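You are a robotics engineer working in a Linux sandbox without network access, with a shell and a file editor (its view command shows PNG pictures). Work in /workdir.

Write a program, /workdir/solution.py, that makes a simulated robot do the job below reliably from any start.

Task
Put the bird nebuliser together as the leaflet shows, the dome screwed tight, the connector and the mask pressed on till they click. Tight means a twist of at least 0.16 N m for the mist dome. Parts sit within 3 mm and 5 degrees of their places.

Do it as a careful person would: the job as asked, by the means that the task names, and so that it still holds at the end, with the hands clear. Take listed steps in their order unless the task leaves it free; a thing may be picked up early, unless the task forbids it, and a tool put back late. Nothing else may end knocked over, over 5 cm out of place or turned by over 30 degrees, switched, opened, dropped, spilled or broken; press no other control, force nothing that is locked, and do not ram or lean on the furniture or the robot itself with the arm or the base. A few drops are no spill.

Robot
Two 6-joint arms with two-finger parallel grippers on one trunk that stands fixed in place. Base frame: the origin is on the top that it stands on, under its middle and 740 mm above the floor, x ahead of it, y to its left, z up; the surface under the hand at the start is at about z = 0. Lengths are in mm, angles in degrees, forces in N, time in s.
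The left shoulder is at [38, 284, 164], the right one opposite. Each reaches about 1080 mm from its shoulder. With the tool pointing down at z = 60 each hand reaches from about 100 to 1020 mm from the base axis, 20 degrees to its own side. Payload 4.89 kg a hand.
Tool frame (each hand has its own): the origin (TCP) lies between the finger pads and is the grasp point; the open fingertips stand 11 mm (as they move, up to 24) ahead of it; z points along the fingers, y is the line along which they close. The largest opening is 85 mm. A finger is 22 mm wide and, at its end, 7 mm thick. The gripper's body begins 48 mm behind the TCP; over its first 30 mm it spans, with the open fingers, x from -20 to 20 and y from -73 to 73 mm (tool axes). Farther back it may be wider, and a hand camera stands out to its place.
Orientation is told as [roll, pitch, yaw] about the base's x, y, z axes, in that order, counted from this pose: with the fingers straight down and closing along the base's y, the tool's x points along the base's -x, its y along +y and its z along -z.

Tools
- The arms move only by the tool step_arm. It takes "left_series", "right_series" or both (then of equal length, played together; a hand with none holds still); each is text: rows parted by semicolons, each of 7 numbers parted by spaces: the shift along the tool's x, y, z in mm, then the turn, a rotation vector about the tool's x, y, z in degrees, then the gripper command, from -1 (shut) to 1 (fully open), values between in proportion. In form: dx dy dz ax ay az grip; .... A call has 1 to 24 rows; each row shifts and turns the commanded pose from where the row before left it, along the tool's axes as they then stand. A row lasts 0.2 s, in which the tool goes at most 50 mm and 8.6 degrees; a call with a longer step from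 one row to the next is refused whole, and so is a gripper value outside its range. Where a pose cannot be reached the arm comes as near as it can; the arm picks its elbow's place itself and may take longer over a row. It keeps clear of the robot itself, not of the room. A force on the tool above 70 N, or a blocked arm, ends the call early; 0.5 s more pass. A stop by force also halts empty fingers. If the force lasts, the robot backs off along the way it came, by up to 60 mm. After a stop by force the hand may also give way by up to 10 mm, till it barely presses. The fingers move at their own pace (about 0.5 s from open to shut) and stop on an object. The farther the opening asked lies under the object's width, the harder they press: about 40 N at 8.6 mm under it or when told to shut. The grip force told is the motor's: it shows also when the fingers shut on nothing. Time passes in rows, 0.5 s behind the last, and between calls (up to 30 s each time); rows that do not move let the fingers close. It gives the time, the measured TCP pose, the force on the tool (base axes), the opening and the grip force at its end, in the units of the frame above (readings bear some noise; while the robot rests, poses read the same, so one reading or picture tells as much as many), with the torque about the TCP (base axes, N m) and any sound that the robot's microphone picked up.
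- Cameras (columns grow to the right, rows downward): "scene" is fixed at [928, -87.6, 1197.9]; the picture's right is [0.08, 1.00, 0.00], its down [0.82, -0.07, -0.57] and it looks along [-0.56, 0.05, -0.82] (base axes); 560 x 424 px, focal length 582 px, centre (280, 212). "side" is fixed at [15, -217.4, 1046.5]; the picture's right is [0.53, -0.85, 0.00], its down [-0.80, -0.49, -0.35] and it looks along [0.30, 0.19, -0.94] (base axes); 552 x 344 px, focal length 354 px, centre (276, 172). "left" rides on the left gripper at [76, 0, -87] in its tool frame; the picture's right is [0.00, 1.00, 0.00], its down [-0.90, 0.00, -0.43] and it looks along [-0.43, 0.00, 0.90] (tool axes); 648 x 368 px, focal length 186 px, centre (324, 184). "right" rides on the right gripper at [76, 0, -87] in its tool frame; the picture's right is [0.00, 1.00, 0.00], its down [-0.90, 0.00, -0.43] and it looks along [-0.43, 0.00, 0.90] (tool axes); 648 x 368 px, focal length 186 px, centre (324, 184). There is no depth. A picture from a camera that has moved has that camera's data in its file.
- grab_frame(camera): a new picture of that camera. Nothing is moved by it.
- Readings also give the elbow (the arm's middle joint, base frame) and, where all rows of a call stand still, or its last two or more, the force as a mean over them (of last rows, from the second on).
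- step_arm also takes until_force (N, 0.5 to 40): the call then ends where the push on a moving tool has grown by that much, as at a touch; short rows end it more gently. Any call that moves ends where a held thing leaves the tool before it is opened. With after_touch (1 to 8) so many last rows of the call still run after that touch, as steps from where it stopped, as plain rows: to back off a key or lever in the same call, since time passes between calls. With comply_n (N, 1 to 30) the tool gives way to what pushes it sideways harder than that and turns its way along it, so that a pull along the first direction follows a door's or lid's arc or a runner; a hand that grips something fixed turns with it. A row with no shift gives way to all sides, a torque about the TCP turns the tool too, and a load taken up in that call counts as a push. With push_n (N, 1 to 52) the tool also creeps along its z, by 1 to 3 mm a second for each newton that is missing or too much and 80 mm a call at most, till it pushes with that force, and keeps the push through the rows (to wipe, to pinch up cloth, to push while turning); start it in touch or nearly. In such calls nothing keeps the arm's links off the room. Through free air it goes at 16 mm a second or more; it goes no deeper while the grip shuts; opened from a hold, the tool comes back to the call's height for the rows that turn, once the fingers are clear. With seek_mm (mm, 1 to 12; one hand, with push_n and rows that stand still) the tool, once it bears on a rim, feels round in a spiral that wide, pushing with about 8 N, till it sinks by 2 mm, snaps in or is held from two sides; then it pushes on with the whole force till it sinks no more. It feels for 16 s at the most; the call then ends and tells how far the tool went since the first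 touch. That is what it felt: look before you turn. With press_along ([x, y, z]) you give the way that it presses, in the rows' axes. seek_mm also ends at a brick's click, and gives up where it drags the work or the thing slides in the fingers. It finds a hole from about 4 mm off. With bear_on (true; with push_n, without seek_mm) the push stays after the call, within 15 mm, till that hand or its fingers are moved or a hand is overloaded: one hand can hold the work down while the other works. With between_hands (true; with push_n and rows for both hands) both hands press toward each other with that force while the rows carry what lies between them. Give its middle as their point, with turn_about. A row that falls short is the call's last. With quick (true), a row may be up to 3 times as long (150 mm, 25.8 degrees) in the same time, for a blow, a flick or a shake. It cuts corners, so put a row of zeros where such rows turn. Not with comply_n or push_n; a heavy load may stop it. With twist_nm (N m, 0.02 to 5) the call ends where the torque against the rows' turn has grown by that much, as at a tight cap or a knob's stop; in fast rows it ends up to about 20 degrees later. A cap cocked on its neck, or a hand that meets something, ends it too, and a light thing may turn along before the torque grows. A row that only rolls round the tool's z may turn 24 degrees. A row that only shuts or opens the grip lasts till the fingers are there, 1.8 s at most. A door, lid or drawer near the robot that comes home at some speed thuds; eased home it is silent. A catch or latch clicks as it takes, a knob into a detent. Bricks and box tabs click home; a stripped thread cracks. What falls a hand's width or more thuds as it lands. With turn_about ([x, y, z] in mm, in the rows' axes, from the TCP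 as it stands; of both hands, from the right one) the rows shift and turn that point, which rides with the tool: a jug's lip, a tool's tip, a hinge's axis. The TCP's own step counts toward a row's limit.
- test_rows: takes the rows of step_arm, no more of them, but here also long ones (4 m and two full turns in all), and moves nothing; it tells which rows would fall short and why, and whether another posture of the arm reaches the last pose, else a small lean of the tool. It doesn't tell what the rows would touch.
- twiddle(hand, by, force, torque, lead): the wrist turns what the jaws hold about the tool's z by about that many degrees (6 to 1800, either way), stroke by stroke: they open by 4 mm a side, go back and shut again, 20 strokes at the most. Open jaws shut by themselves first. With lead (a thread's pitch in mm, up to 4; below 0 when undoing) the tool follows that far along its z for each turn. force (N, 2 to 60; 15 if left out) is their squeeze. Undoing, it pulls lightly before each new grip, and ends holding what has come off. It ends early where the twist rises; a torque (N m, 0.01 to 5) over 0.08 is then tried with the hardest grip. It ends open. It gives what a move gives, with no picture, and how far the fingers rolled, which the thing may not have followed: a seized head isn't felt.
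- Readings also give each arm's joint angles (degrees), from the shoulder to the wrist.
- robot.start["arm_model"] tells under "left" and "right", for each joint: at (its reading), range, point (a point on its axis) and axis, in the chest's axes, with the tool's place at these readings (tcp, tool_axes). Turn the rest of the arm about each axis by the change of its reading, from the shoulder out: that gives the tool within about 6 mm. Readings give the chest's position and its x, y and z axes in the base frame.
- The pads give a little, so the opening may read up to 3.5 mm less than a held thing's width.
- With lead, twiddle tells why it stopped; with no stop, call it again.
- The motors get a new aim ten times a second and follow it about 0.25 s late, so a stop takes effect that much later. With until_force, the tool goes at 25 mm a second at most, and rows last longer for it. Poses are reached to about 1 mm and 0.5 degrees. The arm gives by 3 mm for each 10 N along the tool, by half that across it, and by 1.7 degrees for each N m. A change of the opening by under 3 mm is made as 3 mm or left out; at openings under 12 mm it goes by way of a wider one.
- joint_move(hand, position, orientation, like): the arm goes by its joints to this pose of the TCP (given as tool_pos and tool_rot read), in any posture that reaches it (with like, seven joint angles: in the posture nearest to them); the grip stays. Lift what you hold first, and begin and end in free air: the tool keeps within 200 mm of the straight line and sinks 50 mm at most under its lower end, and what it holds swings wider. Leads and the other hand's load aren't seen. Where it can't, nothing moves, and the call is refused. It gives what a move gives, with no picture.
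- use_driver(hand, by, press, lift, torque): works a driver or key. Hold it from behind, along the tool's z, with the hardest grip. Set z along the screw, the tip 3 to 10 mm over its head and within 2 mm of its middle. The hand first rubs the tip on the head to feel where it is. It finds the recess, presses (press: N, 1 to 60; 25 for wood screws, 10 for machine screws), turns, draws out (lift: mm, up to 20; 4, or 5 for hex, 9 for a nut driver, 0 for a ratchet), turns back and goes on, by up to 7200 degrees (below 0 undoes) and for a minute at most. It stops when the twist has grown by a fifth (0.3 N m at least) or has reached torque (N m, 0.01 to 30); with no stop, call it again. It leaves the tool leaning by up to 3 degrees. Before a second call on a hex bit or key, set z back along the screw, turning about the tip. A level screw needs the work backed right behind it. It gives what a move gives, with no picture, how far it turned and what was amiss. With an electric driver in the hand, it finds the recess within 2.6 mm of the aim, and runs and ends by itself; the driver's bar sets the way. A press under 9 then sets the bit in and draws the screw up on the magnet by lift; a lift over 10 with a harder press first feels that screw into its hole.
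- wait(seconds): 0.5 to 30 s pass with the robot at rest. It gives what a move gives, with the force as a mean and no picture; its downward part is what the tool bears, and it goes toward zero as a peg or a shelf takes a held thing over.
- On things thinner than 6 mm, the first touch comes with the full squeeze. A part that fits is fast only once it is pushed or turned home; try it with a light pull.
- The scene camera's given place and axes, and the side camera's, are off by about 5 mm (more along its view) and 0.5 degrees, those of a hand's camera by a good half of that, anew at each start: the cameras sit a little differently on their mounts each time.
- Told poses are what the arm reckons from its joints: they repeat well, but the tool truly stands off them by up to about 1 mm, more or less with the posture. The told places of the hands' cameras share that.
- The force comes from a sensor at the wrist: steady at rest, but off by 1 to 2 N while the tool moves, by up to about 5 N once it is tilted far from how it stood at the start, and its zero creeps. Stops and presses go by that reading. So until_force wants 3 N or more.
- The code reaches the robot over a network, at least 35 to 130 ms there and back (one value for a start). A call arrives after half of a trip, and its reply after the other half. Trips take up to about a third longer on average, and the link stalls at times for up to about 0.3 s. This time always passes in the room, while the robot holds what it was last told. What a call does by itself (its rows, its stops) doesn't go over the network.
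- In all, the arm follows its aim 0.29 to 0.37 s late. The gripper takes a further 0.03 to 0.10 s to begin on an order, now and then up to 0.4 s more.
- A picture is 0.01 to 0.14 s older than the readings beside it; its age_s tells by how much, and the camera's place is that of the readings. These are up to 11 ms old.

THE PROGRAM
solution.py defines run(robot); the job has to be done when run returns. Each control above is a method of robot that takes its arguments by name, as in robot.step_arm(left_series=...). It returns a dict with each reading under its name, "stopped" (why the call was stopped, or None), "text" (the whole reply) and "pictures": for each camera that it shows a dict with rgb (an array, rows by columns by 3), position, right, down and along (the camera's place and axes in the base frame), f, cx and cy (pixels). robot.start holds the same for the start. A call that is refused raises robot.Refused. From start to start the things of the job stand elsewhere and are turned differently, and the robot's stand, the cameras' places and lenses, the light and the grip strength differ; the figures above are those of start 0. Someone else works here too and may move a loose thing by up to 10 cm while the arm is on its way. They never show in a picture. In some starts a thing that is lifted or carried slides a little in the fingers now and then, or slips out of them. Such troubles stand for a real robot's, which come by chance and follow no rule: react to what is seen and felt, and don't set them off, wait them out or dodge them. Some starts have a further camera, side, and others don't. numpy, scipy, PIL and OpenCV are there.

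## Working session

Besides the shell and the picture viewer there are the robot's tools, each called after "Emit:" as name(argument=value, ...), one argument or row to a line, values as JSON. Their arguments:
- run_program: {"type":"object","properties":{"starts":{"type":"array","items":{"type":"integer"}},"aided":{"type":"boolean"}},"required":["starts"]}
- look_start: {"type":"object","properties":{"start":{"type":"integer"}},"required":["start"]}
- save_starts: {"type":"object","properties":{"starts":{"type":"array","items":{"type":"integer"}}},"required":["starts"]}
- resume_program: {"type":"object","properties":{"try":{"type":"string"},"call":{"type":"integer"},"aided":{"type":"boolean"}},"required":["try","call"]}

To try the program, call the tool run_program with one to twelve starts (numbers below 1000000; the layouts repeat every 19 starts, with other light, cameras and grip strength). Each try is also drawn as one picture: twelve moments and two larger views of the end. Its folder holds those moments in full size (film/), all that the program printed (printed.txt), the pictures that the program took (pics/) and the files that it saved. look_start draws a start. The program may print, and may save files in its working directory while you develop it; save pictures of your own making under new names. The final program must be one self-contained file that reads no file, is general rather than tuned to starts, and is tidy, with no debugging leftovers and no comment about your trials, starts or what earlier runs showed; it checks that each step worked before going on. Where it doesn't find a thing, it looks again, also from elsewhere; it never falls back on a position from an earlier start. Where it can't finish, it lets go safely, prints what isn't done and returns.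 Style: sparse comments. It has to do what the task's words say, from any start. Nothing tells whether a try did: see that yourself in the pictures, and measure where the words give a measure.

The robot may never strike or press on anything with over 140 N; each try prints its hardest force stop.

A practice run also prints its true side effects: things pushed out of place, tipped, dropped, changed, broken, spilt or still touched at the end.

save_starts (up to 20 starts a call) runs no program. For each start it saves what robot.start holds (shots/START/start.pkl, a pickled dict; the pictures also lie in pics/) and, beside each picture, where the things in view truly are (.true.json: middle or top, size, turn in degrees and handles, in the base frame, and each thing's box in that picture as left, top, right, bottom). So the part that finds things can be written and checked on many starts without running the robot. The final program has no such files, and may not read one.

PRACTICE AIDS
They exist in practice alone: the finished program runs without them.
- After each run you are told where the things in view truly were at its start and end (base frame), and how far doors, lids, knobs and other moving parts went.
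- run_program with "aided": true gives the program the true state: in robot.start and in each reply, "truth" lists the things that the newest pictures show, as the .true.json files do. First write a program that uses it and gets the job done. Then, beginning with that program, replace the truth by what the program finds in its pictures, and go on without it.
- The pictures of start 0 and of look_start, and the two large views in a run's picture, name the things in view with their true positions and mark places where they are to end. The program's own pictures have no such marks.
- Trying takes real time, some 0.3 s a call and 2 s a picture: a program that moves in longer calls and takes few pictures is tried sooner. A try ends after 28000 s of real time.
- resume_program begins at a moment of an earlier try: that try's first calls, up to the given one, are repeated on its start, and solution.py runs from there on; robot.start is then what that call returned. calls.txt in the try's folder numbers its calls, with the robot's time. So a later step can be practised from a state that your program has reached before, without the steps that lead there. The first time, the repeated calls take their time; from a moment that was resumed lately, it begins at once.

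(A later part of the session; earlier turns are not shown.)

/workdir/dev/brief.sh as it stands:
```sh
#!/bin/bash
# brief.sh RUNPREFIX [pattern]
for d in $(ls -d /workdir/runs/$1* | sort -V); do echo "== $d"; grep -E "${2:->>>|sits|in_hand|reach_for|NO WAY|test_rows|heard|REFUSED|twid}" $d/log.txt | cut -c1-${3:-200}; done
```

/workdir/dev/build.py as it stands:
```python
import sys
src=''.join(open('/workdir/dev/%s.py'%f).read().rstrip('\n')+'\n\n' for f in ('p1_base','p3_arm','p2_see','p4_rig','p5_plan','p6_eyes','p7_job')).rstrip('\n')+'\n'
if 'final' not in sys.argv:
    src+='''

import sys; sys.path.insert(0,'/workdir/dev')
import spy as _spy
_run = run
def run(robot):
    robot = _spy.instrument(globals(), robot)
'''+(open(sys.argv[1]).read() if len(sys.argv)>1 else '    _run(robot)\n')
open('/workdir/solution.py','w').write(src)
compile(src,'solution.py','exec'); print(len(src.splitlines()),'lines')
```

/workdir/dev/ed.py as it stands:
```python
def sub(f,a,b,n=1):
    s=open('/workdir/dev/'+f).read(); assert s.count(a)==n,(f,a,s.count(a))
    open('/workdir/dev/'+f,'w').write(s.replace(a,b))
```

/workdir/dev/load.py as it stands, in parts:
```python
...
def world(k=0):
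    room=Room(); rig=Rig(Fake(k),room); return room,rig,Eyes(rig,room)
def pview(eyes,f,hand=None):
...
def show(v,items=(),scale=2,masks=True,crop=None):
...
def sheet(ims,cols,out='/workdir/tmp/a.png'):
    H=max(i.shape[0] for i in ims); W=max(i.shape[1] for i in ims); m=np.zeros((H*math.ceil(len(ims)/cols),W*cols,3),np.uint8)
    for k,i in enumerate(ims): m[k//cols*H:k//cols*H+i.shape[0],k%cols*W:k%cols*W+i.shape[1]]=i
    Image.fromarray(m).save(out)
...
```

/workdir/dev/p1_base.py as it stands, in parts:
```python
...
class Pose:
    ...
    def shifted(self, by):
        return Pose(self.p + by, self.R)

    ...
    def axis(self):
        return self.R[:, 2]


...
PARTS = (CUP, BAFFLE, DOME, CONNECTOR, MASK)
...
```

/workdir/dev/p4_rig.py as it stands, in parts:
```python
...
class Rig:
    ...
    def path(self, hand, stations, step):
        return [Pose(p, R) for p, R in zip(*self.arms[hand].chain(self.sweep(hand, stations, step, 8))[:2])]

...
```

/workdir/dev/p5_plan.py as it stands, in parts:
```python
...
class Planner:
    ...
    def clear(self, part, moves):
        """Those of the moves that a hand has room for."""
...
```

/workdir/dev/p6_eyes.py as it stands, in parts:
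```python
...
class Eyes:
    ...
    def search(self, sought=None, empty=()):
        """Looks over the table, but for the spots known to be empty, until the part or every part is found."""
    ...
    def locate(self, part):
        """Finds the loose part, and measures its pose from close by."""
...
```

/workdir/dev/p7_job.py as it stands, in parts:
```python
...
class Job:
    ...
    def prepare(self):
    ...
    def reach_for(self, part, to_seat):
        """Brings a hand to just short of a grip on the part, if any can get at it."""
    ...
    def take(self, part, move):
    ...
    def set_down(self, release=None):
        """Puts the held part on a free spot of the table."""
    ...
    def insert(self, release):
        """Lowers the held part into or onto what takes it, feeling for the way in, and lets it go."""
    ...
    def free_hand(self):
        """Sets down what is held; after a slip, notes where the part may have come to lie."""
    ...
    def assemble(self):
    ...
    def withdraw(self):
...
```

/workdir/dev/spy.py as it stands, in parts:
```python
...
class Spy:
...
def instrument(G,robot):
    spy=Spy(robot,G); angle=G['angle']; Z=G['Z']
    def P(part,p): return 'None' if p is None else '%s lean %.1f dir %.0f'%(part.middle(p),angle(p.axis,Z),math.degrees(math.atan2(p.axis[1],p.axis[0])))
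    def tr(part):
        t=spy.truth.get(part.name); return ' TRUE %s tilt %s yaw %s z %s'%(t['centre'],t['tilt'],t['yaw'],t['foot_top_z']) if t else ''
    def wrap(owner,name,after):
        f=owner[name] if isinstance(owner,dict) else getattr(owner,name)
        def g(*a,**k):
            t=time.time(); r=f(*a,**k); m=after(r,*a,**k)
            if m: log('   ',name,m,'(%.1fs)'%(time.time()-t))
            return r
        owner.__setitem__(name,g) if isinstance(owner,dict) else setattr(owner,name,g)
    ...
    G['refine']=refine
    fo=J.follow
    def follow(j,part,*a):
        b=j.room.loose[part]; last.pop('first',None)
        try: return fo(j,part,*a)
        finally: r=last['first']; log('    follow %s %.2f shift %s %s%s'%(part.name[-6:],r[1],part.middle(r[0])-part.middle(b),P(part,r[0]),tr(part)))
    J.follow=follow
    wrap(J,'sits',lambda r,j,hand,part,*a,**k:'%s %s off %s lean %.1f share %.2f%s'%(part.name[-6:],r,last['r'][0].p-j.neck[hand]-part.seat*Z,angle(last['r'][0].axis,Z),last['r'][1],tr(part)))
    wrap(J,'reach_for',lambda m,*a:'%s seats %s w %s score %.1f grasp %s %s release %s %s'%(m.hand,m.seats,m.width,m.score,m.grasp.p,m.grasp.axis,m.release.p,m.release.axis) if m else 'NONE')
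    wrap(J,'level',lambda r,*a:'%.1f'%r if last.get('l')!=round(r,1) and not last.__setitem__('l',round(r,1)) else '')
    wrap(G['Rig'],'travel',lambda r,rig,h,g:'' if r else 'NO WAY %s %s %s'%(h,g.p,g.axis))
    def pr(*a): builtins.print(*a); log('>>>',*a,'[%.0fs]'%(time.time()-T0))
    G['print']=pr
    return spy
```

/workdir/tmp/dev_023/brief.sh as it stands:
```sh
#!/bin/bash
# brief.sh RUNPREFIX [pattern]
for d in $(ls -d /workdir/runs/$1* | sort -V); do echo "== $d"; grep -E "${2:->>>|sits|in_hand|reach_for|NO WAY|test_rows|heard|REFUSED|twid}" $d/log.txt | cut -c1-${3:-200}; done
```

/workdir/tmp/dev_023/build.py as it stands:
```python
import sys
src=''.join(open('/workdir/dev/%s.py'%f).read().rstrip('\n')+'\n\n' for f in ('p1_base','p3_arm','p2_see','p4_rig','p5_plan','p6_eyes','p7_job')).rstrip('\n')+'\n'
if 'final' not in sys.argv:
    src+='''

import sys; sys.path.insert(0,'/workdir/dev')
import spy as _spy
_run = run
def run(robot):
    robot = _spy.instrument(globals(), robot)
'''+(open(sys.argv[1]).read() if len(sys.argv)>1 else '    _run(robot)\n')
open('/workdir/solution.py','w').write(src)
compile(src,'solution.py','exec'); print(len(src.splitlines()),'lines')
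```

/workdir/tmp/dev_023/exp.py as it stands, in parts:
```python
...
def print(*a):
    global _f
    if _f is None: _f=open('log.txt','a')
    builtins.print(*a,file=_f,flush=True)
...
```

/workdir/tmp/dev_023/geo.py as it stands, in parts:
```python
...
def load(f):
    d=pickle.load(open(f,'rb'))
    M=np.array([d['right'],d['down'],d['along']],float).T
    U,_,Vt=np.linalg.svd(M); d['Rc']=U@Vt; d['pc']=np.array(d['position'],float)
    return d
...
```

```bash
cd /workdir; grep -n "arm_model" dev/*.py | cut -c1-200; bash dev/brief.sh 027_start6[156] '>>>|reach_for|NO WAY|identify|follow' 220 | grep -vE "identify (baffle|t dome)" | grep -A14 "turned  cup 90\|start66" | cut -c1-230; for k in 60 61 62 63 64 65 66 67; do tail -1 runs/027_start$k/calls.txt | cut -c1-80; done
```

```text
dev/exp.py:40:    s0=pickle.load(open('/workdir/shots/0/start.pkl','rb')); robot.start['arm_model']=s0['arm_model']
dev/geo2.py:3:print(rig.robot.start['arm_model']['left']['range'])
dev/p3_arm.py:9:        model = start["arm_model"][hand]
>>> !!! turned  cup 90 [132s]
    identify ne cup 0.93 [319.36 257.06  19.  ] lean 90.0 dir -1 TRUE [318.0, 257.0, 19.0] tilt 90 yaw -90.0 z [-7.0, 45.0] (0.3s)
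    identify k mask 0.50 [ -69.97 -493.77   22.01] lean 76.0 dir 96 TRUE [180.0, -109.0, 30.0] tilt 0 yaw 59.0 z [0.0, 59.0] (0.9s)
    reach_for left seats False w 32.0 score -5.2 grasp [319.36 257.06  30.24] [ 0. -0. -1.] release [300.   260.    30.24] [ 0.  0. -1.] (3.7s)
    follow ne cup 0.98 shift [-0.79  0.18  0.  ] [318.57 257.24  19.  ] lean 90.0 dir -1 TRUE [318.0, 257.0, 19.0] tilt 90 yaw -90.0 z [-7.0, 45.0]
    follow ne cup 0.94 shift [-0.25  0.19  0.  ] [318.32 257.44  19.  ] lean 90.0 dir -1 TRUE [318.0, 257.0, 19.0] tilt 90 yaw -90.0 z [-7.0, 45.0]
>>> !!! turned  cup 180 [160s]
    identify nector 0.48 [258.96  -7.48  14.9 ] lean 90.0 dir -55 TRUE [235.0, -1.0, 15.0] tilt 90 yaw 52.0 z [0.0, 30.0] (0.3s)
    reach_for NONE (0.7s)
>>> no move ffle 126 [171s]
    identify ne cup 0.85 [301.09 261.1   16.  ] lean 0.0 dir 0 TRUE [299.0, 261.0, 19.0] tilt 90 yaw 0.0 z [-7.0, 45.0] (0.5s)
    identify nector 0.97 [234.64  -2.96  14.9 ] lean 90.0 dir 52 TRUE [235.0, -1.0, 15.0] tilt 90 yaw 52.0 z [0.0, 30.0] (0.5s)
    identify k mask 0.96 [ 178.62 -109.98   28.65] lean 0.0 dir 0 TRUE [180.0, -109.0, 30.0] tilt 0 yaw 59.0 z [0.0, 59.0] (1.9s)
    identify ne cup 0.94 [300.08 260.92  19.  ] lean 90.0 dir 89 TRUE [299.0, 261.0, 19.0] tilt 90 yaw 0.0 z [-7.0, 45.0] (0.3s)
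    identify k mask 0.53 [ -74.61 -500.73   22.01] lean 76.0 dir 88 TRUE [180.0, -109.0, 30.0] tilt 0 yaw 59.0 z [0.0, 59.0] (0.8s)
--
>>> !!! turned  cup 90 [110s]
    identify ne cup 0.93 [399.68 313.7   19.  ] lean 90.0 dir -1 TRUE [399.0, 314.0, 19.0] tilt 90 yaw 90.0 z [-5.0, 44.0] (0.3s)
    identify k mask 0.67 [-45.09 665.28  22.01] lean 76.0 dir -126 TRUE [424.0, -291.0, 30.0] tilt 0 yaw 71.0 z [0.0, 59.0] (0.5s)
    reach_for left seats False w 32.0 score -4.7 grasp [399.68 313.7   30.24] [ 0.  0. -1.] release [380.   320.    30.24] [ 0.  0. -1.] (3.4s)
    follow ne cup 0.98 shift [-0.17 -0.2   0.  ] [399.52 313.5   19.  ] lean 90.0 dir -1 TRUE [399.0, 314.0, 19.0] tilt 90 yaw 90.0 z [-5.0, 44.0]
    follow ne cup 0.88 shift [0.16 0.17 0.  ] [399.67 313.68  19.  ] lean 90.0 dir -1 TRUE [399.0, 314.0, 19.0] tilt 90 yaw 90.0 z [-5.0, 44.0]
>>> !!! turned  cup 180 [139s]
    identify nector 0.00 None TRUE [434.0, 174.0, 15.0] tilt 90 yaw 173.0 z [0.0, 30.0] (0.1s)
    reach_for NONE (0.7s)
>>> no move ffle 126 [148s]
    identify ne cup 0.84 [384.65 317.48  19.  ] lean 90.0 dir -90 TRUE [384.0, 319.0, 19.0] tilt 90 yaw 0.0 z [-3.0, 41.0] (0.5s)
    identify nector 0.87 [433.93 172.12  14.9 ] lean 90.0 dir 174 TRUE [434.0, 174.0, 15.0] tilt 90 yaw 173.0 z [0.0, 30.0] (0.4s)
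    identify k mask 0.95 [ 422.95 -292.65   28.65] lean 0.0 dir 0 TRUE [424.0, -291.0, 30.0] tilt 0 yaw 71.0 z [0.0, 59.0] (1.6s)
    identify ne cup 0.93 [384.49 317.74  19.  ] lean 90.0 dir 90 TRUE [384.0, 319.0, 19.0] tilt 90 yaw 0.0 z [-3.0, 41.0] (0.5s)
    identify k mask 0.46 [305.38 231.02  22.01] lean 76.0 dir -90 TRUE [424.0, -291.0, 30.0] tilt 0 yaw 71.0 z [0.0, 59.0] (0.9s)
== /workdir/runs/027_start66
    identify ne cup 0.92 [292.42 194.69  16.  ] lean 0.0 dir 0 TRUE [290.0, 195.0, 16.0] tilt 0 yaw -48.0 z [0.0, 32.0] (1.6s)
    identify nector 0.96 [133.77 218.27  14.9 ] lean 90.0 dir 5 TRUE [132.0, 218.0, 15.0] tilt 90 yaw 5.0 z [0.0, 30.0] (0.2s)
    identify k mask 0.94 [ 448.38 -315.27   28.65] lean 0.0 dir 0 TRUE [446.0, -315.0, 30.0] tilt 0 yaw 164.0 z [0.0, 59.0] (3.3s)
    identify nector 0.97 [132.21 218.56  14.9 ] lean 90.0 dir 5 TRUE [132.0, 218.0, 15.0] tilt 90 yaw 5.0 z [0.0, 30.0] (0.5s)
    identify k mask 0.49 [175.82  88.46  22.01] lean 76.0 dir -5 TRUE [446.0, -315.0, 30.0] tilt 0 yaw 164.0 z [0.0, 59.0] (2.2s)
    reach_for left seats False w 56.0 score -11.6 grasp [132.55 214.56  25.94] [-0.03  0.34 -0.94] release [140.   180.    26.65] [ 0.  0. -1.] (3.8s)
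    follow nector 0.99 shift [0.31 0.5  0.  ] [132.51 219.06  14.9 ] lean 90.0 dir 5 TRUE [132.0, 218.0, 15.0] tilt 90 yaw 5.0 z [0.0, 30.0]
    follow nector 0.94 shift [-0.36 -0.16  0.  ] [132.16 218.9   14.9 ] lean 90.0 dir 5 TRUE [132.0, 218.0, 15.0] tilt 90 yaw 5.0 z [0.0, 30.0]
>>> !!! turned ctor 180 [107s]
    identify ne cup 0.00 None TRUE [290.0, 195.0, 16.0] tilt 0 yaw -48.0 z [0.0, 32.0] (0.1s)
    identify nector 0.00 None TRUE [141.0, 180.0, 15.0] tilt 90 yaw 150.0 z [-4.0, 34.0] (0.0s)
    identify k mask 1.00 [ 446.27 -314.8    28.65] lean 0.0 dir 0 TRUE [446.0, -315.0, 30.0] tilt 0 yaw 164.0 z [0.0, 59.0] (0.7s)
    reach_for right seats False w 57.5 score -5.0 grasp [ 437.52 -309.75   63.66] [ 0.61 -0.35 -0.71] release [ 471.52 -320.     40.28] [-0.52  0.   -0.86] (2.4s)
    follow k mask 0.99 shift [ 0.99 -0.57  0.  ] [ 447.26 -315.37   28.65] lean 0.0 dir 0 TRUE [446.0, -315.0, 30.0] tilt 0 yaw 164.0 z [0.0, 59.0]
166 207.0 s test_rows
179 233.9 s test_rows
165 210.4 s test_rows
175 207.8 s test_rows
224 277.9 s test_rows
164 203.2 s test_rows
207 240.1 s test_rows
232 284.7 s test_rows
```

```bash
cd /workdir; cat > tmp/t.py <<'E'
import sys; sys.path.insert(0,'/workdir/dev')
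from ed import sub
sub('spy.py',"wrap(J,'reach_for',lambda m,*a:","wrap(J,'reach_for',lambda m,*a,**k:")
sub('spy.py',"    spy=Spy(robot,G);","    if 'arm_model' not in robot.start: robot.start['arm_model']=pickle.load(open('/workdir/shots/0/start.pkl','rb'))['arm_model']\n    spy=Spy(robot,G);")
E
python3 tmp/t.py
cat > tmp/mischief.py <<'E'
    import os
    k=int(os.getcwd().split('start')[1]); plan=PLANS[k%len(PLANS)]
    job=Job(robot); N={p.name[-4:]:p for p in PARTS}
    job.prepare(); real=Planner.leans; rc=Planner.landing; ro=Planner.roomiest
    def roomiest(s,h,tools,w,solids):
        for up in (0,8,16):
            r=ro(s,h,[t.shifted(up*Z) for t in tools],w,solids)
            if r[1]: break
        return r[0]-up,r[1]
    for name,leans in plan:
        part=N[name]
        for lean in leans:
          for attempt in range(3):
            try:
                Planner.leans=staticmethod(lambda part:(lean,)); Planner.roomiest=roomiest
                Planner.landing=lambda s,h,p,held,w,spot,aw=None:rc(s,h,p,held,w,spot) if abs(held.axis[1])<.5 else (0,None)
                job.free_hand(); job.eyes.locate(part); m=job.reach_for(part,False)
                if not m: print('no move',name,lean); break
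                job.take(part,m); job.set_down(m.release); print('!!! turned',name,lean); break
            except Trouble as t: print('mischief trouble',t)
    Planner.leans=staticmethod(real); Planner.landing=rc; Planner.roomiest=ro
    job.free_hand(); job.room.loose.clear(); job.eyes.search(); job.prepare=lambda:None
    try: job.assemble()
    except Trouble as t: print('Stopped',t)
    job.withdraw()
PLANS=[[(' cup',(90,)),('mask',(76,170))],[(' cup',(90,170)),('ffle',(105,))],[('ctor',(175,)),('mask',(76,170))],[('ffle',(105,175)),(' cup',(90,)),('mask',(76,))]]
E
python3 dev/build.py tmp/mischief.py
```

```text
1683 lines
```

Emit:
run_program(
  starts=[60,61,62,63,64,65,66,67,68,69,70,71],
  aided=true,
)

```text
start 60: the program ran to its end; ended at 603 s after 406 calls; force stops 0; side effects: none; picture: runs/028_start60/film.png
truly, at the start (base frame, mm): medicine cup middle [338.0, 280.0, 16.0], turned 89.0 degrees; mist baffle middle [294.0, -146.0, 13.0], turned 107.0 degrees; mist dome middle [136.0, -177.0, 29.0], turned 0.0 degrees; ribbed connector middle [261.0, 308.0, 15.0], turned -6.0 degrees; beak mask middle [147.0, -263.0, 30.0], turned 76.0 degrees; leaflet middle [507.0, -44.0, 133.0], turned -76.0 degrees
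truly, at the end (base frame, mm): medicine cup middle [278.0, 60.0, 66.0], turned -149.0 degrees; mist baffle middle [277.0, 60.0, 88.0], turned 123.0 degrees; mist dome middle [278.0, 60.0, 91.0], turned -129.0 degrees; ribbed connector middle [278.0, 60.0, 140.0], turned 139.0 degrees; beak mask middle [278.0, 60.0, 181.0], turned -161.0 degrees
!!! turned  cup 90
!!! turned mask 76
no move mask 170
The medicine cup is in place.
The mist baffle is in place.
The mist dome is in place.
The ribbed connector is in place.
Trying again: the beak mask is not where it was.
Trying again: the beak mask is not where it was.
The beak mask is in place.

start 61: the program ran to its end; ended at 817 s after 544 calls; force stops 0; side effects: none; picture: runs/028_start61/film.png
truly, at the start (base frame, mm): medicine cup middle [310.0, 183.0, 16.0], turned -20.0 degrees; mist baffle middle [392.0, -67.0, 13.0], turned -26.0 degrees; mist dome middle [352.0, -227.0, 29.0], turned 54.0 degrees; ribbed connector middle [235.0, -1.0, 15.0], turned 52.0 degrees; beak mask middle [180.0, -109.0, 30.0], turned 59.0 degrees; leaflet middle [608.0, -49.0, 133.0], turned -70.0 degrees
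truly, at the end (base frame, mm): medicine cup middle [328.0, 11.0, 66.0], turned 63.0 degrees; mist baffle middle [328.0, 10.0, 88.0], turned -146.0 degrees; mist dome middle [328.0, 10.0, 91.0], turned -145.0 degrees; ribbed connector middle [328.0, 10.0, 140.0], turned 130.0 degrees; beak mask middle [328.0, 10.0, 181.0], turned 60.0 degrees
!!! turned  cup 90
!!! turned  cup 170
mischief trouble the mist baffle is not where it was
!!! turned ffle 105
Trying again: the medicine cup lies the other way round.
The medicine cup is in place.
Trying again: the mist baffle is not where it was.
Trying again: the mist baffle is not where it was.
The mist baffle is in place.
The mist dome is in place.
The ribbed connector is in place.
The beak mask is in place.

start 62: the program ran to its end; ended at 2952 s after 2264 calls; force stops 0; side effects: none; picture: runs/028_start62/film.png
truly, at the start (base frame, mm): medicine cup middle [397.0, 253.0, 16.0], turned 137.0 degrees; mist baffle middle [250.0, -187.0, 13.0], turned 76.0 degrees; mist dome middle [426.0, -227.0, 29.0], turned -179.0 degrees; ribbed connector middle [298.0, 266.0, 15.0], turned -132.0 degrees; beak mask middle [300.0, -23.0, 30.0], turned 98.0 degrees; leaflet middle [610.0, 123.0, 133.0], turned -97.0 degrees
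truly, at the end (base frame, mm): medicine cup middle [328.0, 60.0, 66.0], turned 107.0 degrees; mist baffle middle [329.0, 60.0, 88.0], turned 89.0 degrees; mist dome middle [328.0, 60.0, 91.0], turned -137.0 degrees; ribbed connector middle [328.0, 60.0, 140.0], turned 165.0 degrees; beak mask middle [79.0, -177.0, 30.0], turned 150.0 degrees
!!! turned ctor 175
!!! turned mask 76
mischief trouble stopped in row 4 (right hand): the held thing left the tool
!!! turned mask 170
Trying again: the medicine cup is not where it was.
The medicine cup is in place.
The mist baffle is in place.
The mist dome is in place.
The ribbed connector is in place.
Trying again: stopped in row 4 (right hand): the held thing left the tool.
Trying again: stopped in row 5 (right hand): the held thing left the tool.
Trying again: the beak mask is not to be seen.
Trying again: the beak mask is not to be seen.
Trying again: the beak mask is not to be seen.
Trying again: the beak mask is not to be seen.
Trying again: the beak mask is not to be seen.
Trying again: the beak mask is not to be seen.
Trying again: the beak mask is not to be seen.
Trying again: the beak mask is not to be seen.
Trying again: the beak mask is not to be seen.
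Trying again: the beak mask is not to be seen.
Trying again: the beak mask is not to be seen.
Stopped the beak mask could not be fitted

start 63: the program ran to its end; ended at 822 s after 594 calls; force stops 0; side effects: none; picture: runs/028_start63/film.png
truly, at the start (base frame, mm): medicine cup middle [187.0, 284.0, 16.0], turned 142.0 degrees; mist baffle middle [341.0, -192.0, 13.0], turned -72.0 degrees; mist dome middle [337.0, -311.0, 29.0], turned 178.0 degrees; ribbed connector middle [114.0, 133.0, 15.0], turned -38.0 degrees; beak mask middle [175.0, -196.0, 30.0], turned 36.0 degrees; leaflet middle [520.0, 18.0, 133.0], turned -89.0 degrees; leaflet middle [848.0, 10.0, 133.0], turned 90.0 degrees
truly, at the end (base frame, mm): medicine cup middle [228.0, 10.0, 66.0], turned -56.0 degrees; mist baffle middle [229.0, 10.0, 88.0], turned -34.0 degrees; mist dome middle [228.0, 10.0, 91.0], turned -135.0 degrees; ribbed connector middle [228.0, 10.0, 140.0], turned 150.0 degrees; beak mask middle [228.0, 10.0, 181.0], turned -171.0 degrees
!!! turned ffle 105
mischief trouble the fingers missed the mist baffle
mischief trouble the fingers missed the mist baffle
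!!! turned ffle 175
!!! turned  cup 90
!!! turned mask 76
Trying again: the medicine cup lies the other way round.
The medicine cup is in place.
Trying again: the mist baffle is not where it was.
The mist baffle is in place.
The mist dome is in place.
The ribbed connector is in place.
The beak mask is in place.

start 64: the program ran to its end; ended at 617 s after 418 calls; force stops 0; side effects: none; picture: runs/028_start64/film.png
truly, at the start (base frame, mm): medicine cup middle [340.0, 220.0, 16.0], turned 156.0 degrees; mist baffle middle [286.0, 133.0, 13.0], turned -69.0 degrees; mist dome middle [380.0, -147.0, 29.0], turned -167.0 degrees; ribbed connector middle [219.0, 128.0, 15.0], turned 58.0 degrees; beak mask middle [165.0, -223.0, 30.0], turned 66.0 degrees; leaflet middle [545.0, -73.0, 133.0], turned -91.0 degrees; leaflet middle [898.0, -40.0, 133.0], turned 90.0 degrees
truly, at the end (base frame, mm): medicine cup middle [278.0, -40.0, 66.0], turned -28.0 degrees; mist baffle middle [278.0, -40.0, 88.0], turned -83.0 degrees; mist dome middle [278.0, -40.0, 91.0], turned 25.0 degrees; ribbed connector middle [278.0, -40.0, 140.0], turned 125.0 degrees; beak mask middle [278.0, -40.0, 181.0], turned -119.0 degrees
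!!! turned  cup 90
!!! turned mask 76
no move mask 170
The medicine cup is in place.
The mist baffle is in place.
The mist dome is in place.
The ribbed connector is in place.
The beak mask is in place.

start 65: the program ran to its end; ended at 731 s after 471 calls; force stops 0; side effects: none; picture: runs/028_start65/film.png
truly, at the start (base frame, mm): medicine cup middle [432.0, 297.0, 16.0], turned 123.0 degrees; mist baffle middle [358.0, -86.0, 13.0], turned 86.0 degrees; mist dome middle [434.0, 14.0, 29.0], turned 70.0 degrees; ribbed connector middle [434.0, 174.0, 15.0], turned 173.0 degrees; beak mask middle [424.0, -291.0, 30.0], turned 71.0 degrees; leaflet middle [611.0, 40.0, 133.0], turned -91.0 degrees
truly, at the end (base frame, mm): medicine cup middle [328.0, 60.0, 66.0], turned 80.0 degrees; mist baffle middle [327.0, 59.0, 88.0], turned 99.0 degrees; mist dome middle [328.0, 60.0, 91.0], turned -167.0 degrees; ribbed connector middle [328.0, 60.0, 140.0], turned -115.0 degrees; beak mask middle [328.0, 60.0, 181.0], turned 116.0 degrees
!!! turned  cup 90
!!! turned  cup 170
!!! turned ffle 105
The medicine cup is in place.
The mist baffle is in place.
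The mist dome is in place.
Trying again: the ribbed connector is not where it was.
The ribbed connector is in place.
The beak mask is in place.

start 66: the program ran to its end; ended at 140 s after 115 calls; force stops 0; side effects: none; picture: runs/028_start66/film.png
truly, at the start (base frame, mm): medicine cup middle [290.0, 195.0, 16.0], turned -48.0 degrees; mist baffle middle [287.0, -238.0, 13.0], turned 120.0 degrees; mist dome middle [79.0, -130.0, 29.0], turned -123.0 degrees; ribbed connector middle [132.0, 218.0, 15.0], turned 5.0 degrees; beak mask middle [446.0, -315.0, 30.0], turned 164.0 degrees; leaflet middle [466.0, 141.0, 133.0], turned -94.0 degrees
truly, at the end (base frame, mm): 
!!! turned ctor 175
mischief trouble the left hand has no clear way back
mischief trouble the left hand has no clear way back
mischief trouble the left hand has no clear way back
mischief trouble the left hand has no clear way back
mischief trouble the left hand has no clear way back
mischief trouble the left hand has no clear way back
Trying again: the left hand finds no place to look from.
Trying again: the left hand finds no place to look from.
Trying again: the left hand finds no place to look from.
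Trying again: the left hand finds no place to look from.
Trying again: the left hand finds no place to look from.
Trying again: the left hand finds no place to look from.
Trying again: the left hand finds no place to look from.
Trying again: the left hand finds no place to look from.
Trying again: the left hand finds no place to look from.
Trying again: the left hand finds no place to look from.
Trying again: the left hand finds no place to look from.
Trying again: the left hand finds no place to look from.
Trying again: the left hand finds no place to look from.
Trying again: the left hand finds no place to look from.
Stopped the medicine cup could not be fitted

start 67: the program ran to its end; ended at 4392 s after 4560 calls; force stops 0; side effects: neb baffle on the floor; picture: runs/028_start67/film.png
truly, at the start (base frame, mm): medicine cup middle [425.0, 146.0, 16.0], turned -85.0 degrees; mist baffle middle [111.0, 1.0, 13.0], turned 52.0 degrees; mist dome middle [322.0, -186.0, 29.0], turned -163.0 degrees; ribbed connector middle [197.0, 105.0, 15.0], turned -50.0 degrees; beak mask middle [205.0, -312.0, 30.0], turned -58.0 degrees; leaflet middle [606.0, 118.0, 133.0], turned -98.0 degrees
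truly, at the end (base frame, mm): medicine cup middle [328.0, 9.0, 66.0], turned -124.0 degrees; mist baffle middle [-1105.0, -151.0, -726.0], turned 110.0 degrees; mist dome middle [322.0, -186.0, 29.0], turned -163.0 degrees; ribbed connector middle [197.0, 105.0, 15.0], turned -50.0 degrees; beak mask middle [319.0, -340.0, 23.0], turned 74.0 degrees
mischief trouble stopped in row 18 (right hand): the held thing left the tool
mischief trouble stopped in row 23 (right hand): the held thing left the tool
mischief trouble stopped in row 11 (right hand): the held thing left the tool
mischief trouble the mist baffle is not to be seen
mischief trouble the mist baffle is not to be seen
mischief trouble the mist baffle is not to be seen
mischief trouble the medicine cup is not where it was
no move  cup 90
!!! turned mask 76
The medicine cup is in place.
Trying again: the mist baffle is not to be seen.
Trying again: the mist baffle is not to be seen.
Trying again: the mist baffle is not to be seen.
Trying again: the mist baffle is not to be seen.
Trying again: the mist baffle is not to be seen.
Trying again: the mist baffle is not to be seen.
Trying again: the mist baffle is not to be seen.
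Trying again: the mist baffle is not to be seen.
Trying again: the mist baffle is not to be seen.
Trying again: the mist baffle is not to be seen.
Trying again: the mist baffle is not to be seen.
Trying again: the mist baffle is not to be seen.
Trying again: the mist baffle is not to be seen.
Trying again: the mist baffle is not to be seen.
Stopped the mist baffle could not be fitted

start 68: the program ran to its end; ended at 4923 s after 3928 calls; force stops 0; side effects: dentition leaflet was pushed out of place; picture: runs/028_start68/film.png
truly, at the start (base frame, mm): medicine cup middle [340.0, 379.0, 16.0], turned -95.0 degrees; mist baffle middle [117.0, -130.0, 13.0], turned -126.0 degrees; mist dome middle [83.0, 96.0, 29.0], turned 111.0 degrees; ribbed connector middle [204.0, 298.0, 15.0], turned -179.0 degrees; beak mask middle [290.0, -22.0, 30.0], turned -20.0 degrees; leaflet middle [516.0, 42.0, 133.0], turned -81.0 degrees
truly, at the end (base frame, mm): medicine cup middle [228.0, 60.0, 66.0], turned 55.0 degrees; mist baffle middle [228.0, 61.0, 88.0], turned -107.0 degrees; mist dome middle [228.0, 60.0, 91.0], turned -121.0 degrees; ribbed connector middle [228.0, 60.0, 140.0], turned -83.0 degrees; beak mask middle [150.0, -105.0, 30.0], turned -58.0 degrees
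!!! turned  cup 90
mischief trouble stopped in row 14 (right hand): the held thing left the tool
mischief trouble the beak mask is not to be seen
mischief trouble the beak mask is not to be seen
mischief trouble the beak mask is not to be seen
mischief trouble the beak mask is not to be seen
mischief trouble the beak mask is not to be seen
The medicine cup is in place.
The mist baffle is in place.
The mist dome is in place.
Trying again: stopped in row 8 (left hand): the held thing left the tool.
The ribbed connector is in place.
Trying again: the beak mask is not to be seen.
Trying again: the beak mask is not to be seen.
Trying again: the beak mask is not to be seen.
Trying again: the beak mask is not to be seen.
Trying again: the beak mask is not to be seen.
Trying again: the beak mask is not to be seen.
Trying again: the beak mask is not to be seen.
Trying again: the beak mask is not to be seen.
Trying again: the beak mask is not to be seen.
Trying again: the beak mask is not to be seen.
Trying again: the beak mask is not to be seen.
Trying again: the beak mask is not to be seen.
Trying again: the beak mask is not to be seen.
Trying again: the beak mask is not to be seen.
Stopped the beak mask could not be fitted

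start 69: the program ran to its end; ended at 790 s after 583 calls; force stops 0; side effects: none; picture: runs/028_start69/film.png
truly, at the start (base frame, mm): medicine cup middle [435.0, 290.0, 16.0], turned -164.0 degrees; mist baffle middle [546.0, -81.0, 13.0], turned -3.0 degrees; mist dome middle [229.0, 9.0, 29.0], turned -27.0 degrees; ribbed connector middle [179.0, 357.0, 15.0], turned -164.0 degrees; beak mask middle [388.0, -47.0, 30.0], turned -88.0 degrees; leaflet middle [593.0, 219.0, 133.0], turned -91.0 degrees
truly, at the end (base frame, mm): medicine cup middle [328.0, 110.0, 66.0], turned 160.0 degrees; mist baffle middle [329.0, 110.0, 88.0], turned -23.0 degrees; mist dome middle [328.0, 110.0, 91.0], turned -27.0 degrees; ribbed connector middle [328.0, 110.0, 140.0], turned 130.0 degrees; beak mask middle [328.0, 110.0, 181.0], turned -75.0 degrees
!!! turned  cup 90
!!! turned  cup 170
!!! turned ffle 105
Trying again: stopped in row 6 (left hand): the held thing left the tool.
The medicine cup is in place.
Trying again: the mist baffle is not where it was.
The mist baffle is in place.
The mist dome is in place.
Trying again: stopped in row 4 (left hand): the held thing left the tool.
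The ribbed connector is in place.
The beak mask is in place.

start 70: the program ran to its end; ended at 606 s after 405 calls; force stops 0; side effects: none; picture: runs/028_start70/film.png
truly, at the start (base frame, mm): medicine cup middle [309.0, -116.0, 16.0], turned 54.0 degrees; mist baffle middle [98.0, -278.0, 13.0], turned 102.0 degrees; mist dome middle [86.0, -150.0, 29.0], turned -99.0 degrees; ribbed connector middle [82.0, 101.0, 15.0], turned 0.0 degrees; beak mask middle [283.0, -246.0, 30.0], turned 147.0 degrees; leaflet middle [493.0, -149.0, 133.0], turned -92.0 degrees
truly, at the end (base frame, mm): medicine cup middle [228.0, -40.0, 66.0], turned 111.0 degrees; mist baffle middle [229.0, -40.0, 88.0], turned -120.0 degrees; mist dome middle [228.0, -40.0, 91.0], turned 174.0 degrees; ribbed connector middle [228.0, -40.0, 140.0], turned 141.0 degrees; beak mask middle [228.0, -40.0, 181.0], turned -30.0 degrees
!!! turned ctor 175
!!! turned mask 76
no move mask 170
The medicine cup is in place.
The mist baffle is in place.
The mist dome is in place.
The ribbed connector is in place.
The beak mask is in place.

start 71: the program ran to its end; ended at 3487 s after 2689 calls; force stops 0; side effects: none; picture: runs/028_start71/film.png
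truly, at the start (base frame, mm): medicine cup middle [424.0, 174.0, 16.0], turned -148.0 degrees; mist baffle middle [206.0, 138.0, 13.0], turned -130.0 degrees; mist dome middle [419.0, -78.0, 29.0], turned 157.0 degrees; ribbed connector middle [151.0, 270.0, 15.0], turned 36.0 degrees; beak mask middle [305.0, -83.0, 30.0], turned 163.0 degrees; leaflet middle [612.0, 103.0, 133.0], turned -84.0 degrees
truly, at the end (base frame, mm): medicine cup middle [328.0, 60.0, 66.0], turned -64.0 degrees; mist baffle middle [329.0, 61.0, 88.0], turned 90.0 degrees; mist dome middle [328.0, 60.0, 91.0], turned 139.0 degrees; ribbed connector middle [328.0, 60.0, 140.0], turned 113.0 degrees; beak mask middle [367.0, -85.0, 30.0], turned -18.0 degrees
!!! turned ffle 105
!!! turned ffle 175
!!! turned  cup 90
!!! turned mask 76
The medicine cup is in place.
The mist baffle is in place.
The mist dome is in place.
Trying again: stopped in row 9 (left hand): the held thing left the tool.
Trying again: the ribbed connector does not click.
The ribbed connector is in place.
Trying again: stopped in row 4 (right hand): the held thing left the tool.
Trying again: the beak mask is not to be seen.
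Trying again: the beak mask is not to be seen.
Trying again: the beak mask is not to be seen.
Trying again: the beak mask is not to be seen.
Trying again: the beak mask is not to be seen.
Trying again: the beak mask is not to be seen.
Trying again: the beak mask is not to be seen.
Trying again: the beak mask is not to be seen.
Trying again: the beak mask is not to be seen.
Trying again: the beak mask is not to be seen.
Trying again: the beak mask is not to be seen.
Trying again: the beak mask is not to be seen.
Trying again: the beak mask is not to be seen.
Stopped the beak mask could not be fitted
```

```bash
cd /workdir; for k in 62 67 68 69 71; do echo "== $k"; grep -B3 "left the tool;" runs/028_start$k/log.txt | grep -v pic | cut -c1-175; done
```

```text
== 62
    follow k mask 0.89 shift [ 0.38 -0.26  0.  ] [181.91 -79.16  22.21] lean 73.6 dir -28 TRUE [181.0, -78.0, 23.0] tilt 74 yaw -18.0 z [-15.0, 60.0]
#144 t187 step r  [192.0, -84.5, 40.1] [0.0, 34.9, 151.7] F [0.81, 0.38, -0.72] w 58.1 48.2  
#145 t189 step r  [191.7, -84.9, 94.9] [-0.2, 34.8, 151.7] F [0.9, 0.4, -2.0] w 0.0 39.4 stopped in row 4 (right hand): the held thing left the tool; the commanded pose is now
--
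    follow k mask 0.60 shift [ 1.49 -0.39  0.  ] [ 183.62 -116.01   22.01] lean 76.0 dir 177 TRUE [181.0, -116.0, 23.0] tilt 74 yaw 86.0 z [-14.0, 60.0]
#527 t763 step r  [152.3, -114.7, 40.2] [0.3, 30.1, 177.2] F [-0.3, -0.6, 0.4] w 74.0 0.1  
#528 t764 step r  [152.4, -114.9, 40.4] [0.3, 30.1, 177.2] F [-0.15, -0.65, 0.67] w 57.7 48.2  
#529 t766 step r  [152.4, -115.2, 95.3] [0.2, 30.2, 177.3] F [0.8, -1.0, -0.3] w 0.0 39.5 stopped in row 4 (right hand): the held thing left the tool; the commanded pose is no
--
#569 t814 step r  [146.0, -109.5, 40.4] [0.2, 30.1, 176.1] F [0.4, -0.5, -0.4] w 74.0 0.1  
#570 t816 step r  [146.0, -109.4, 40.4] [0.2, 30.1, 176.1] F [0.39, -0.65, 0.12] w 57.4 48.6  
#571 t818 step r  [145.9, -109.9, 95.2] [0.2, 30.1, 176.0] F [0.8, -0.7, -0.5] w 57.4 48.4  
#573 t820 step r  [152.0, -91.0, 200.9] [0.2, 30.3, 175.8] F [0.9, -0.5, -0.7] w 0.0 39.0 stopped in row 5 (right hand): the held thing left the tool; the commanded pose is no
== 67
    follow baffle 0.84 shift [ 0.22 -0.3  -0.  ] [111.     1.88  12.15] lean 0.0 dir 0 TRUE [111.0, 1.0, 13.0] tilt 0 yaw 52.0 z [0.0, 25.0]
#90 t107 step r  [122.8, -5.1, 37.5] [0.1, -44.9, 149.9] F [0.67, -0.91, -1.32] w 17.2 43.4  
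#91 t109 step r  [122.6, -5.4, 92.6] [0.1, -44.9, 149.9] F [0.5, -1.0, -2.0] w 17.2 43.6  
#93 t113 step r  [176.1, -78.7, 83.4] [38.7, 42.7, 45.4] F [0.2, -0.2, -2.2] w 0.0 34.5 stopped in row 18 (right hand): the held thing left the tool; the commanded pose is now
--
    follow baffle 0.71 shift [0.4  0.53 0.  ] [ -37.85 -109.53   12.15] lean 0.0 dir 0 TRUE [-39.0, -110.0, 13.0] tilt 0 yaw -36.0 z [0.0, 25.0]
#132 t155 step r  [-48.6, -120.3, 37.8] [0.0, -44.9, 44.9] F [0.5, 0.46, 3.25] w 17.2 44.2  
#133 t157 step r  [-48.3, -120.4, 92.5] [0.0, -44.8, 44.9] F [0.8, 0.6, 0.7] w 17.2 43.9  
#135 t162 step r  [177.5, -90.1, 90.4] [-1.5, 57.4, 59.5] F [-0.2, 0.3, -1.3] w 0.0 35.9 stopped in row 23 (right hand): the held thing left the tool; the commanded pose is no
--
    follow baffle 0.82 shift [0.32 0.12 0.  ] [  79.2  -267.21   12.15] lean 0.0 dir 0 TRUE [79.0, -265.0, 13.0] tilt 0 yaw 0.0 z [0.0, 25.0]
#175 t212 step r  [78.2, -252.7, 37.8] [0.0, -44.8, -90.0] F [0.34, 1.17, 0.49] w 17.5 43.7  
#176 t214 step r  [78.0, -252.6, 93.0] [0.0, -44.8, -90.0] F [-0.3, 0.6, 0.0] w 17.5 44.0  
#178 t217 step r  [109.1, -192.5, 88.9] [-51.7, -0.9, -16.2] F [-0.1, 0.6, -0.6] w 0.0 33.6 stopped in row 11 (right hand): the held thing left the tool; the commanded pose is
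== 68
    follow k mask 0.63 shift [0.56 0.13 0.  ] [287.97 -21.47  28.65] lean 0.0 dir 0 TRUE [290.0, -22.0, 30.0] tilt 0 yaw -20.0 z [0.0, 59.0]
#119 t143 step r  [296.0, -26.8, 64.1] [-0.1, -45.1, 150.3] F [-0.35, 0.53, 1.05] w 56.9 46.9  
#120 t145 step r  [295.9, -27.1, 118.7] [0.2, -45.0, 150.0] F [-0.5, 0.5, -2.6] w 56.9 45.4  
#122 t148 step r  [312.0, -85.0, 80.4] [26.2, 19.7, 66.7] F [0.7, 0.8, -1.5] w 0.0 37.9 stopped in row 14 (right hand): the held thing left the tool; the commanded pose is now
--
    follow nector 0.89 shift [-0.16 -0.22  0.  ] [202.94 297.48  14.9 ] lean 90.0 dir -180 TRUE [204.0, 298.0, 15.0] tilt 90 yaw -179.0 z [0.0, 30.0]
#1286 t1710 step l  [214.5, 297.6, 29.1] [-0.3, 35.2, 0.5] F [0.54, 1.21, 1.44] w 29.9 46.8  
#1287 t1712 step l  [213.6, 297.5, 84.2] [-0.3, 35.2, 0.5] F [0.0, 1.0, 0.7] w 29.9 47.4  
#1289 t1714 step l  [326.4, 350.5, 63.0] [0.2, 35.0, 59.9] F [0.9, 0.0, -1.6] w 0.0 34.1 stopped in row 8 (left hand): the held thing left the tool; the commanded pose is now 
== 69
    follow ne cup 0.67 shift [-0.2  -0.56  0.  ] [342.59 363.24  16.  ] lean 180.0 dir 90 TRUE [343.0, 364.0, 16.0] tilt 180 yaw 172.0 z [0.0, 32.0]
#190 t234 step l  [350.9, 373.1, 27.2] [0.2, -45.0, -134.9] F [1.71, -0.28, 1.31] w 37.7 41.1  
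#191 t236 step l  [350.8, 373.1, 82.3] [0.2, -45.0, -134.9] F [1.7, -0.7, 1.5] w 37.7 41.8  
#193 t238 step l  [349.7, 372.3, 78.3] [-32.9, -32.3, -80.9] F [0.9, 0.5, 0.7] w 0.0 34.0 stopped in row 6 (left hand): the held thing left the tool; the commanded pose is now
--
    follow nector 0.76 shift [0.08 0.41 0.  ] [178.54 356.82  14.9 ] lean 90.0 dir -164 TRUE [179.0, 357.0, 15.0] tilt 90 yaw -164.0 z [0.0, 30.0]
#447 t631 step l  [195.6, 360.6, 26.2] [-0.3, 55.1, 15.9] F [2.87, 0.07, 1.63] w 29.9 41.6  
#448 t632 step l  [195.5, 360.4, 80.5] [-0.2, 55.0, 15.9] F [2.2, 0.2, 0.8] w 0.0 31.5 stopped in row 4 (left hand): the held thing left the tool; the commanded pose is now th
== 71
    follow nector 0.97 shift [ 0.01 -0.06  0.  ] [151.78 270.99  14.9 ] lean 90.0 dir 35 TRUE [151.0, 270.0, 15.0] tilt 90 yaw 36.0 z [0.0, 30.0]
#455 t666 step l  [153.5, 267.8, 25.4] [-0.1, -20.1, 125.9] F [0.35, 1.09, -1.2] w 56.0 44.0  
#456 t668 step l  [153.2, 267.7, 79.7] [-0.1, -20.1, 125.9] F [0.6, 1.6, -2.5] w 56.0 44.8  
#458 t670 step l  [155.0, 216.9, 67.2] [8.4, -6.3, 64.9] F [0.0, 1.7, -1.5] w 0.0 36.7 stopped in row 9 (left hand): the held thing left the tool; the commanded pose is now th
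--
    follow k mask 1.00 shift [-0.23 -0.2   0.  ] [ 252.06 -128.08   21.17] lean 74.3 dir 24 TRUE [253.0, -128.0, 22.0] tilt 75 yaw 158.0 z [-20.0, 64.0]
#585 t819 step r  [281.6, -114.5, 38.5] [0.0, 40.1, 24.1] F [-0.11, 0.43, 0.1] w 56.0 45.0  
#586 t821 step r  [281.6, -114.6, 93.0] [0.0, 40.1, 24.1] F [0.3, 0.2, -1.0] w 19.6 4.0 stopped in row 4 (right hand): the held thing left the tool; the commanded pose is now 
```

```bash
cd /workdir; echo 66; grep -m1 -B14 -A3 "no clear way back" runs/028_start66/log.txt | cut -c1-260; echo 68; python3 - <<'E'
import pickle,glob
last={}
for f in sorted(glob.glob('/workdir/runs/028_start68/v*.pkl')):
    d=pickle.load(open(f,'rb'))
    for t in d['truth'] or []:
        if 'leaflet' in t['name']:
            key=t['centre'][0]>700
            if last.get(key)!=t['centre']: print(f[-8:],t['name'],t['centre'],t['yaw'],d['state']['time']); last[key]=t['centre']
E
```

```text
66
    follow nector 1.00 shift [ 0.45  0.17 -0.  ] [132.54 218.84  14.9 ] lean 90.0 dir 5 TRUE [132.0, 218.0, 15.0] tilt 90 yaw 5.0 z [0.0, 30.0]
#88 t98 step l  [91.2, 202.5, 76.0] [-12.7, 19.6, -179.7] F [-0.3, 0.4, -0.4] w 38.4 0.0  
#89 t101 step l {'until_force': 6} [105.9, 212.9, 34.2] [-12.7, 19.6, -179.8] F [-0.5, 0.5, 0.0] w 38.4 0.1  
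#91 pic v020 left
    follow nector 0.94 shift [ 0.55 -0.16  0.  ] [133.09 218.67  14.9 ] lean 90.0 dir 5 TRUE [132.0, 218.0, 15.0] tilt 90 yaw 5.0 z [0.0, 30.0]
#92 t103 step l  [105.9, 212.8, 34.3] [-12.6, 19.6, -179.7] F [-0.32, 0.46, 0.15] w 29.3 43.9  
#93 t105 step l  [105.6, 212.8, 90.4] [-12.6, 19.6, -179.7] F [-0.2, 0.2, -1.5] w 29.3 44.0  
#95 t110 step l  [75.8, 205.3, 148.3] [45.8, -39.5, -22.3] F [-1.2, 1.5, -1.6] w 29.3 43.8  
#96 t113 step l  [125.3, 171.8, 93.0] [-0.2, -64.8, 30.1] F [-1.9, 1.1, -1.2] w 29.3 43.8  
#98 t116 step l {'until_force': 5} [124.6, 171.7, 57.5] [-0.1, -64.9, 30.1] F [-0.9, 1.9, -0.3] w 29.3 43.9 UF 
#99 t117 step l  [124.6, 171.7, 57.4] [-0.1, -64.9, 30.1] F [-1.63, 1.47, -1.21] w 46.3 0.0  
#100 t119 step l  [81.3, 146.7, 80.7] [-0.1, -64.9, 30.1] F [-0.7, 1.1, -1.6] w 46.3 0.0  
>>> !!! turned ctor 175 [119s]
    travel NO WAY left [400. 520. 380.] [ 0.  0. -1.] (2.8s)
>>> mischief trouble the left hand has no clear way back [122s]
    travel NO WAY left [400. 520. 380.] [ 0.  0. -1.] (1.3s)
>>> mischief trouble the left hand has no clear way back [123s]
    travel NO WAY left [400. 520. 380.] [ 0.  0. -1.] (1.1s)
68
v001.pkl leaflet [516.0, 42.0, 133.0] -81.0 5.2
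v047.pkl leaflet [848.0, 60.0, 133.0] 90.0 277.0
v048.pkl leaflet [858.0, 64.0, 133.0] 88.0 281.5
v072.pkl leaflet [861.0, 63.0, 133.0] 87.0 407.7
v120.pkl leaflet [892.0, 50.0, 133.0] 85.0 652.3
v163.pkl leaflet [893.0, 50.0, 133.0] 86.0 884.3
v164.pkl leaflet [901.0, 48.0, 138.0] 86.0 889.0
v321.pkl leaflet [893.0, 49.0, 133.0] 86.0 1914.9
v322.pkl leaflet [904.0, 46.0, 139.0] 86.0 1919.7
v371.pkl leaflet [893.0, 47.0, 133.0] 86.0 2164.9
v503.pkl leaflet [894.0, 47.0, 133.0] 86.0 2839.5
v540.pkl leaflet [895.0, 45.0, 133.0] 87.0 3030.5
v549.pkl leaflet [895.0, 44.0, 133.0] 87.0 3078.8
v550.pkl leaflet [914.0, 47.0, 145.0] 86.0 3082.6
v585.pkl leaflet [893.0, 48.0, 133.0] 86.0 3261.3
v586.pkl leaflet [912.0, 47.0, 144.0] 87.0 3265.1
v595.pkl leaflet [895.0, 47.0, 133.0] 87.0 3310.3
v596.pkl leaflet [916.0, 42.0, 145.0] 88.0 3316.0
v629.pkl leaflet [894.0, 44.0, 133.0] 87.0 3488.7
v639.pkl leaflet [895.0, 41.0, 133.0] 87.0 3542.4
v640.pkl leaflet [874.0, -109.0, 133.0] 99.0 3546.3
v749.pkl leaflet [873.0, -109.0, 133.0] 99.0 4124.4
v750.pkl leaflet [877.0, -124.0, 133.0] 100.0 4128.2
v793.pkl leaflet [900.0, -115.0, 133.0] 94.0 4351.4
v794.pkl leaflet [916.0, -105.0, 143.0] 90.0 4356.0
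v853.pkl leaflet [900.0, -105.0, 133.0] 90.0 4657.6
```

```bash
cd /workdir; grep -B12 -A5 "pic v048" runs/028_start68/log.txt | cut -c1-220; cat > tmp/t.py <<'E'
exec(open('/workdir/dev/load.py').read())
room,rig,eyes=world(0)
ims=[]
for n in (46,47,48): 
    v=pview(eyes,'/workdir/runs/028_start68/v%03d.pkl'%n); ims.append(show(v,scale=1))
im=np.array(Image.open(glob.glob('/workdir/shots/11/pics/*scene.png')[0]).convert('RGB')); ims.append(im)
sheet(ims,2)
E
python3 tmp/t.py
```

```text
#211 t261 step l  [520.5, 299.2, 418.7] [0.1, -4.5, 0.1] F [-0.4, 0.3, -0.3] w 54.4 0.1  
#213 pic v045 left
#215 t264 step r  [520.6, -299.0, 419.3] [-0.3, -4.9, -0.1] F [0.1, -0.4, -0.5] w 85.3 0.1  
#217 pic v046 right
    identify baffle 0.00 None TRUE [112.0, -132.0, 13.0] tilt 0 yaw -120.0 z [0.0, 25.0] (0.0s)
    identify t dome 0.55 [211.68 333.62  28.06] lean 122.0 dir 86 TRUE [83.0, 96.0, 29.0] tilt 90 yaw 111.0 z [0.0, 57.0] (0.6s)
    identify k mask 0.62 [749.15 161.66  95.43] lean 124.5 dir 179 TRUE [150.0, -105.0, 30.0] tilt 180 yaw -58.0 z [0.0, 59.0] (7.2s)
#219 t272 step r  [400.4, -519.9, 379.5] [-0.1, -0.3, 0.2] F [0.3, 0.2, -0.1] w 85.3 0.0  
#220 t273 step l  [520.4, 299.4, 418.4] [0.3, -5.0, 0.1] F [-0.21, 0.17, -0.29] w 85.3 0.1  
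#222 t276 step l  [746.4, 162.4, 200.7] [0.2, -21.8, -30.0] F [0.5, -0.9, -2.3] w 85.3 0.0  
#224 pic v047 left
#226 t280 step l  [748.1, 159.6, 201.2] [-0.1, -21.9, 60.1] F [-1.2, -0.3, 0.5] w 85.3 0.0  
#228 pic v048 left
    identify ne cup 0.00 None TRUE [341.0, 381.0, 19.0] tilt 90 yaw 121.0 z [-3.0, 41.0] (0.0s)
    identify baffle 0.00 None TRUE [112.0, -132.0, 13.0] tilt 0 yaw -120.0 z [0.0, 25.0] (0.0s)
    identify t dome 0.00 None TRUE [83.0, 96.0, 29.0] tilt 90 yaw 111.0 z [0.0, 57.0] (0.0s)
    identify nector 0.00 None TRUE [204.0, 298.0, 15.0] tilt 90 yaw -179.0 z [0.0, 30.0] (0.0s)
    identify k mask 0.51 [ 710.5  -441.8    22.01] lean 76.0 dir -9 TRUE [150.0, -105.0, 30.0] tilt 180 yaw -58.0 z [0.0, 59.0] (2.6s)
```

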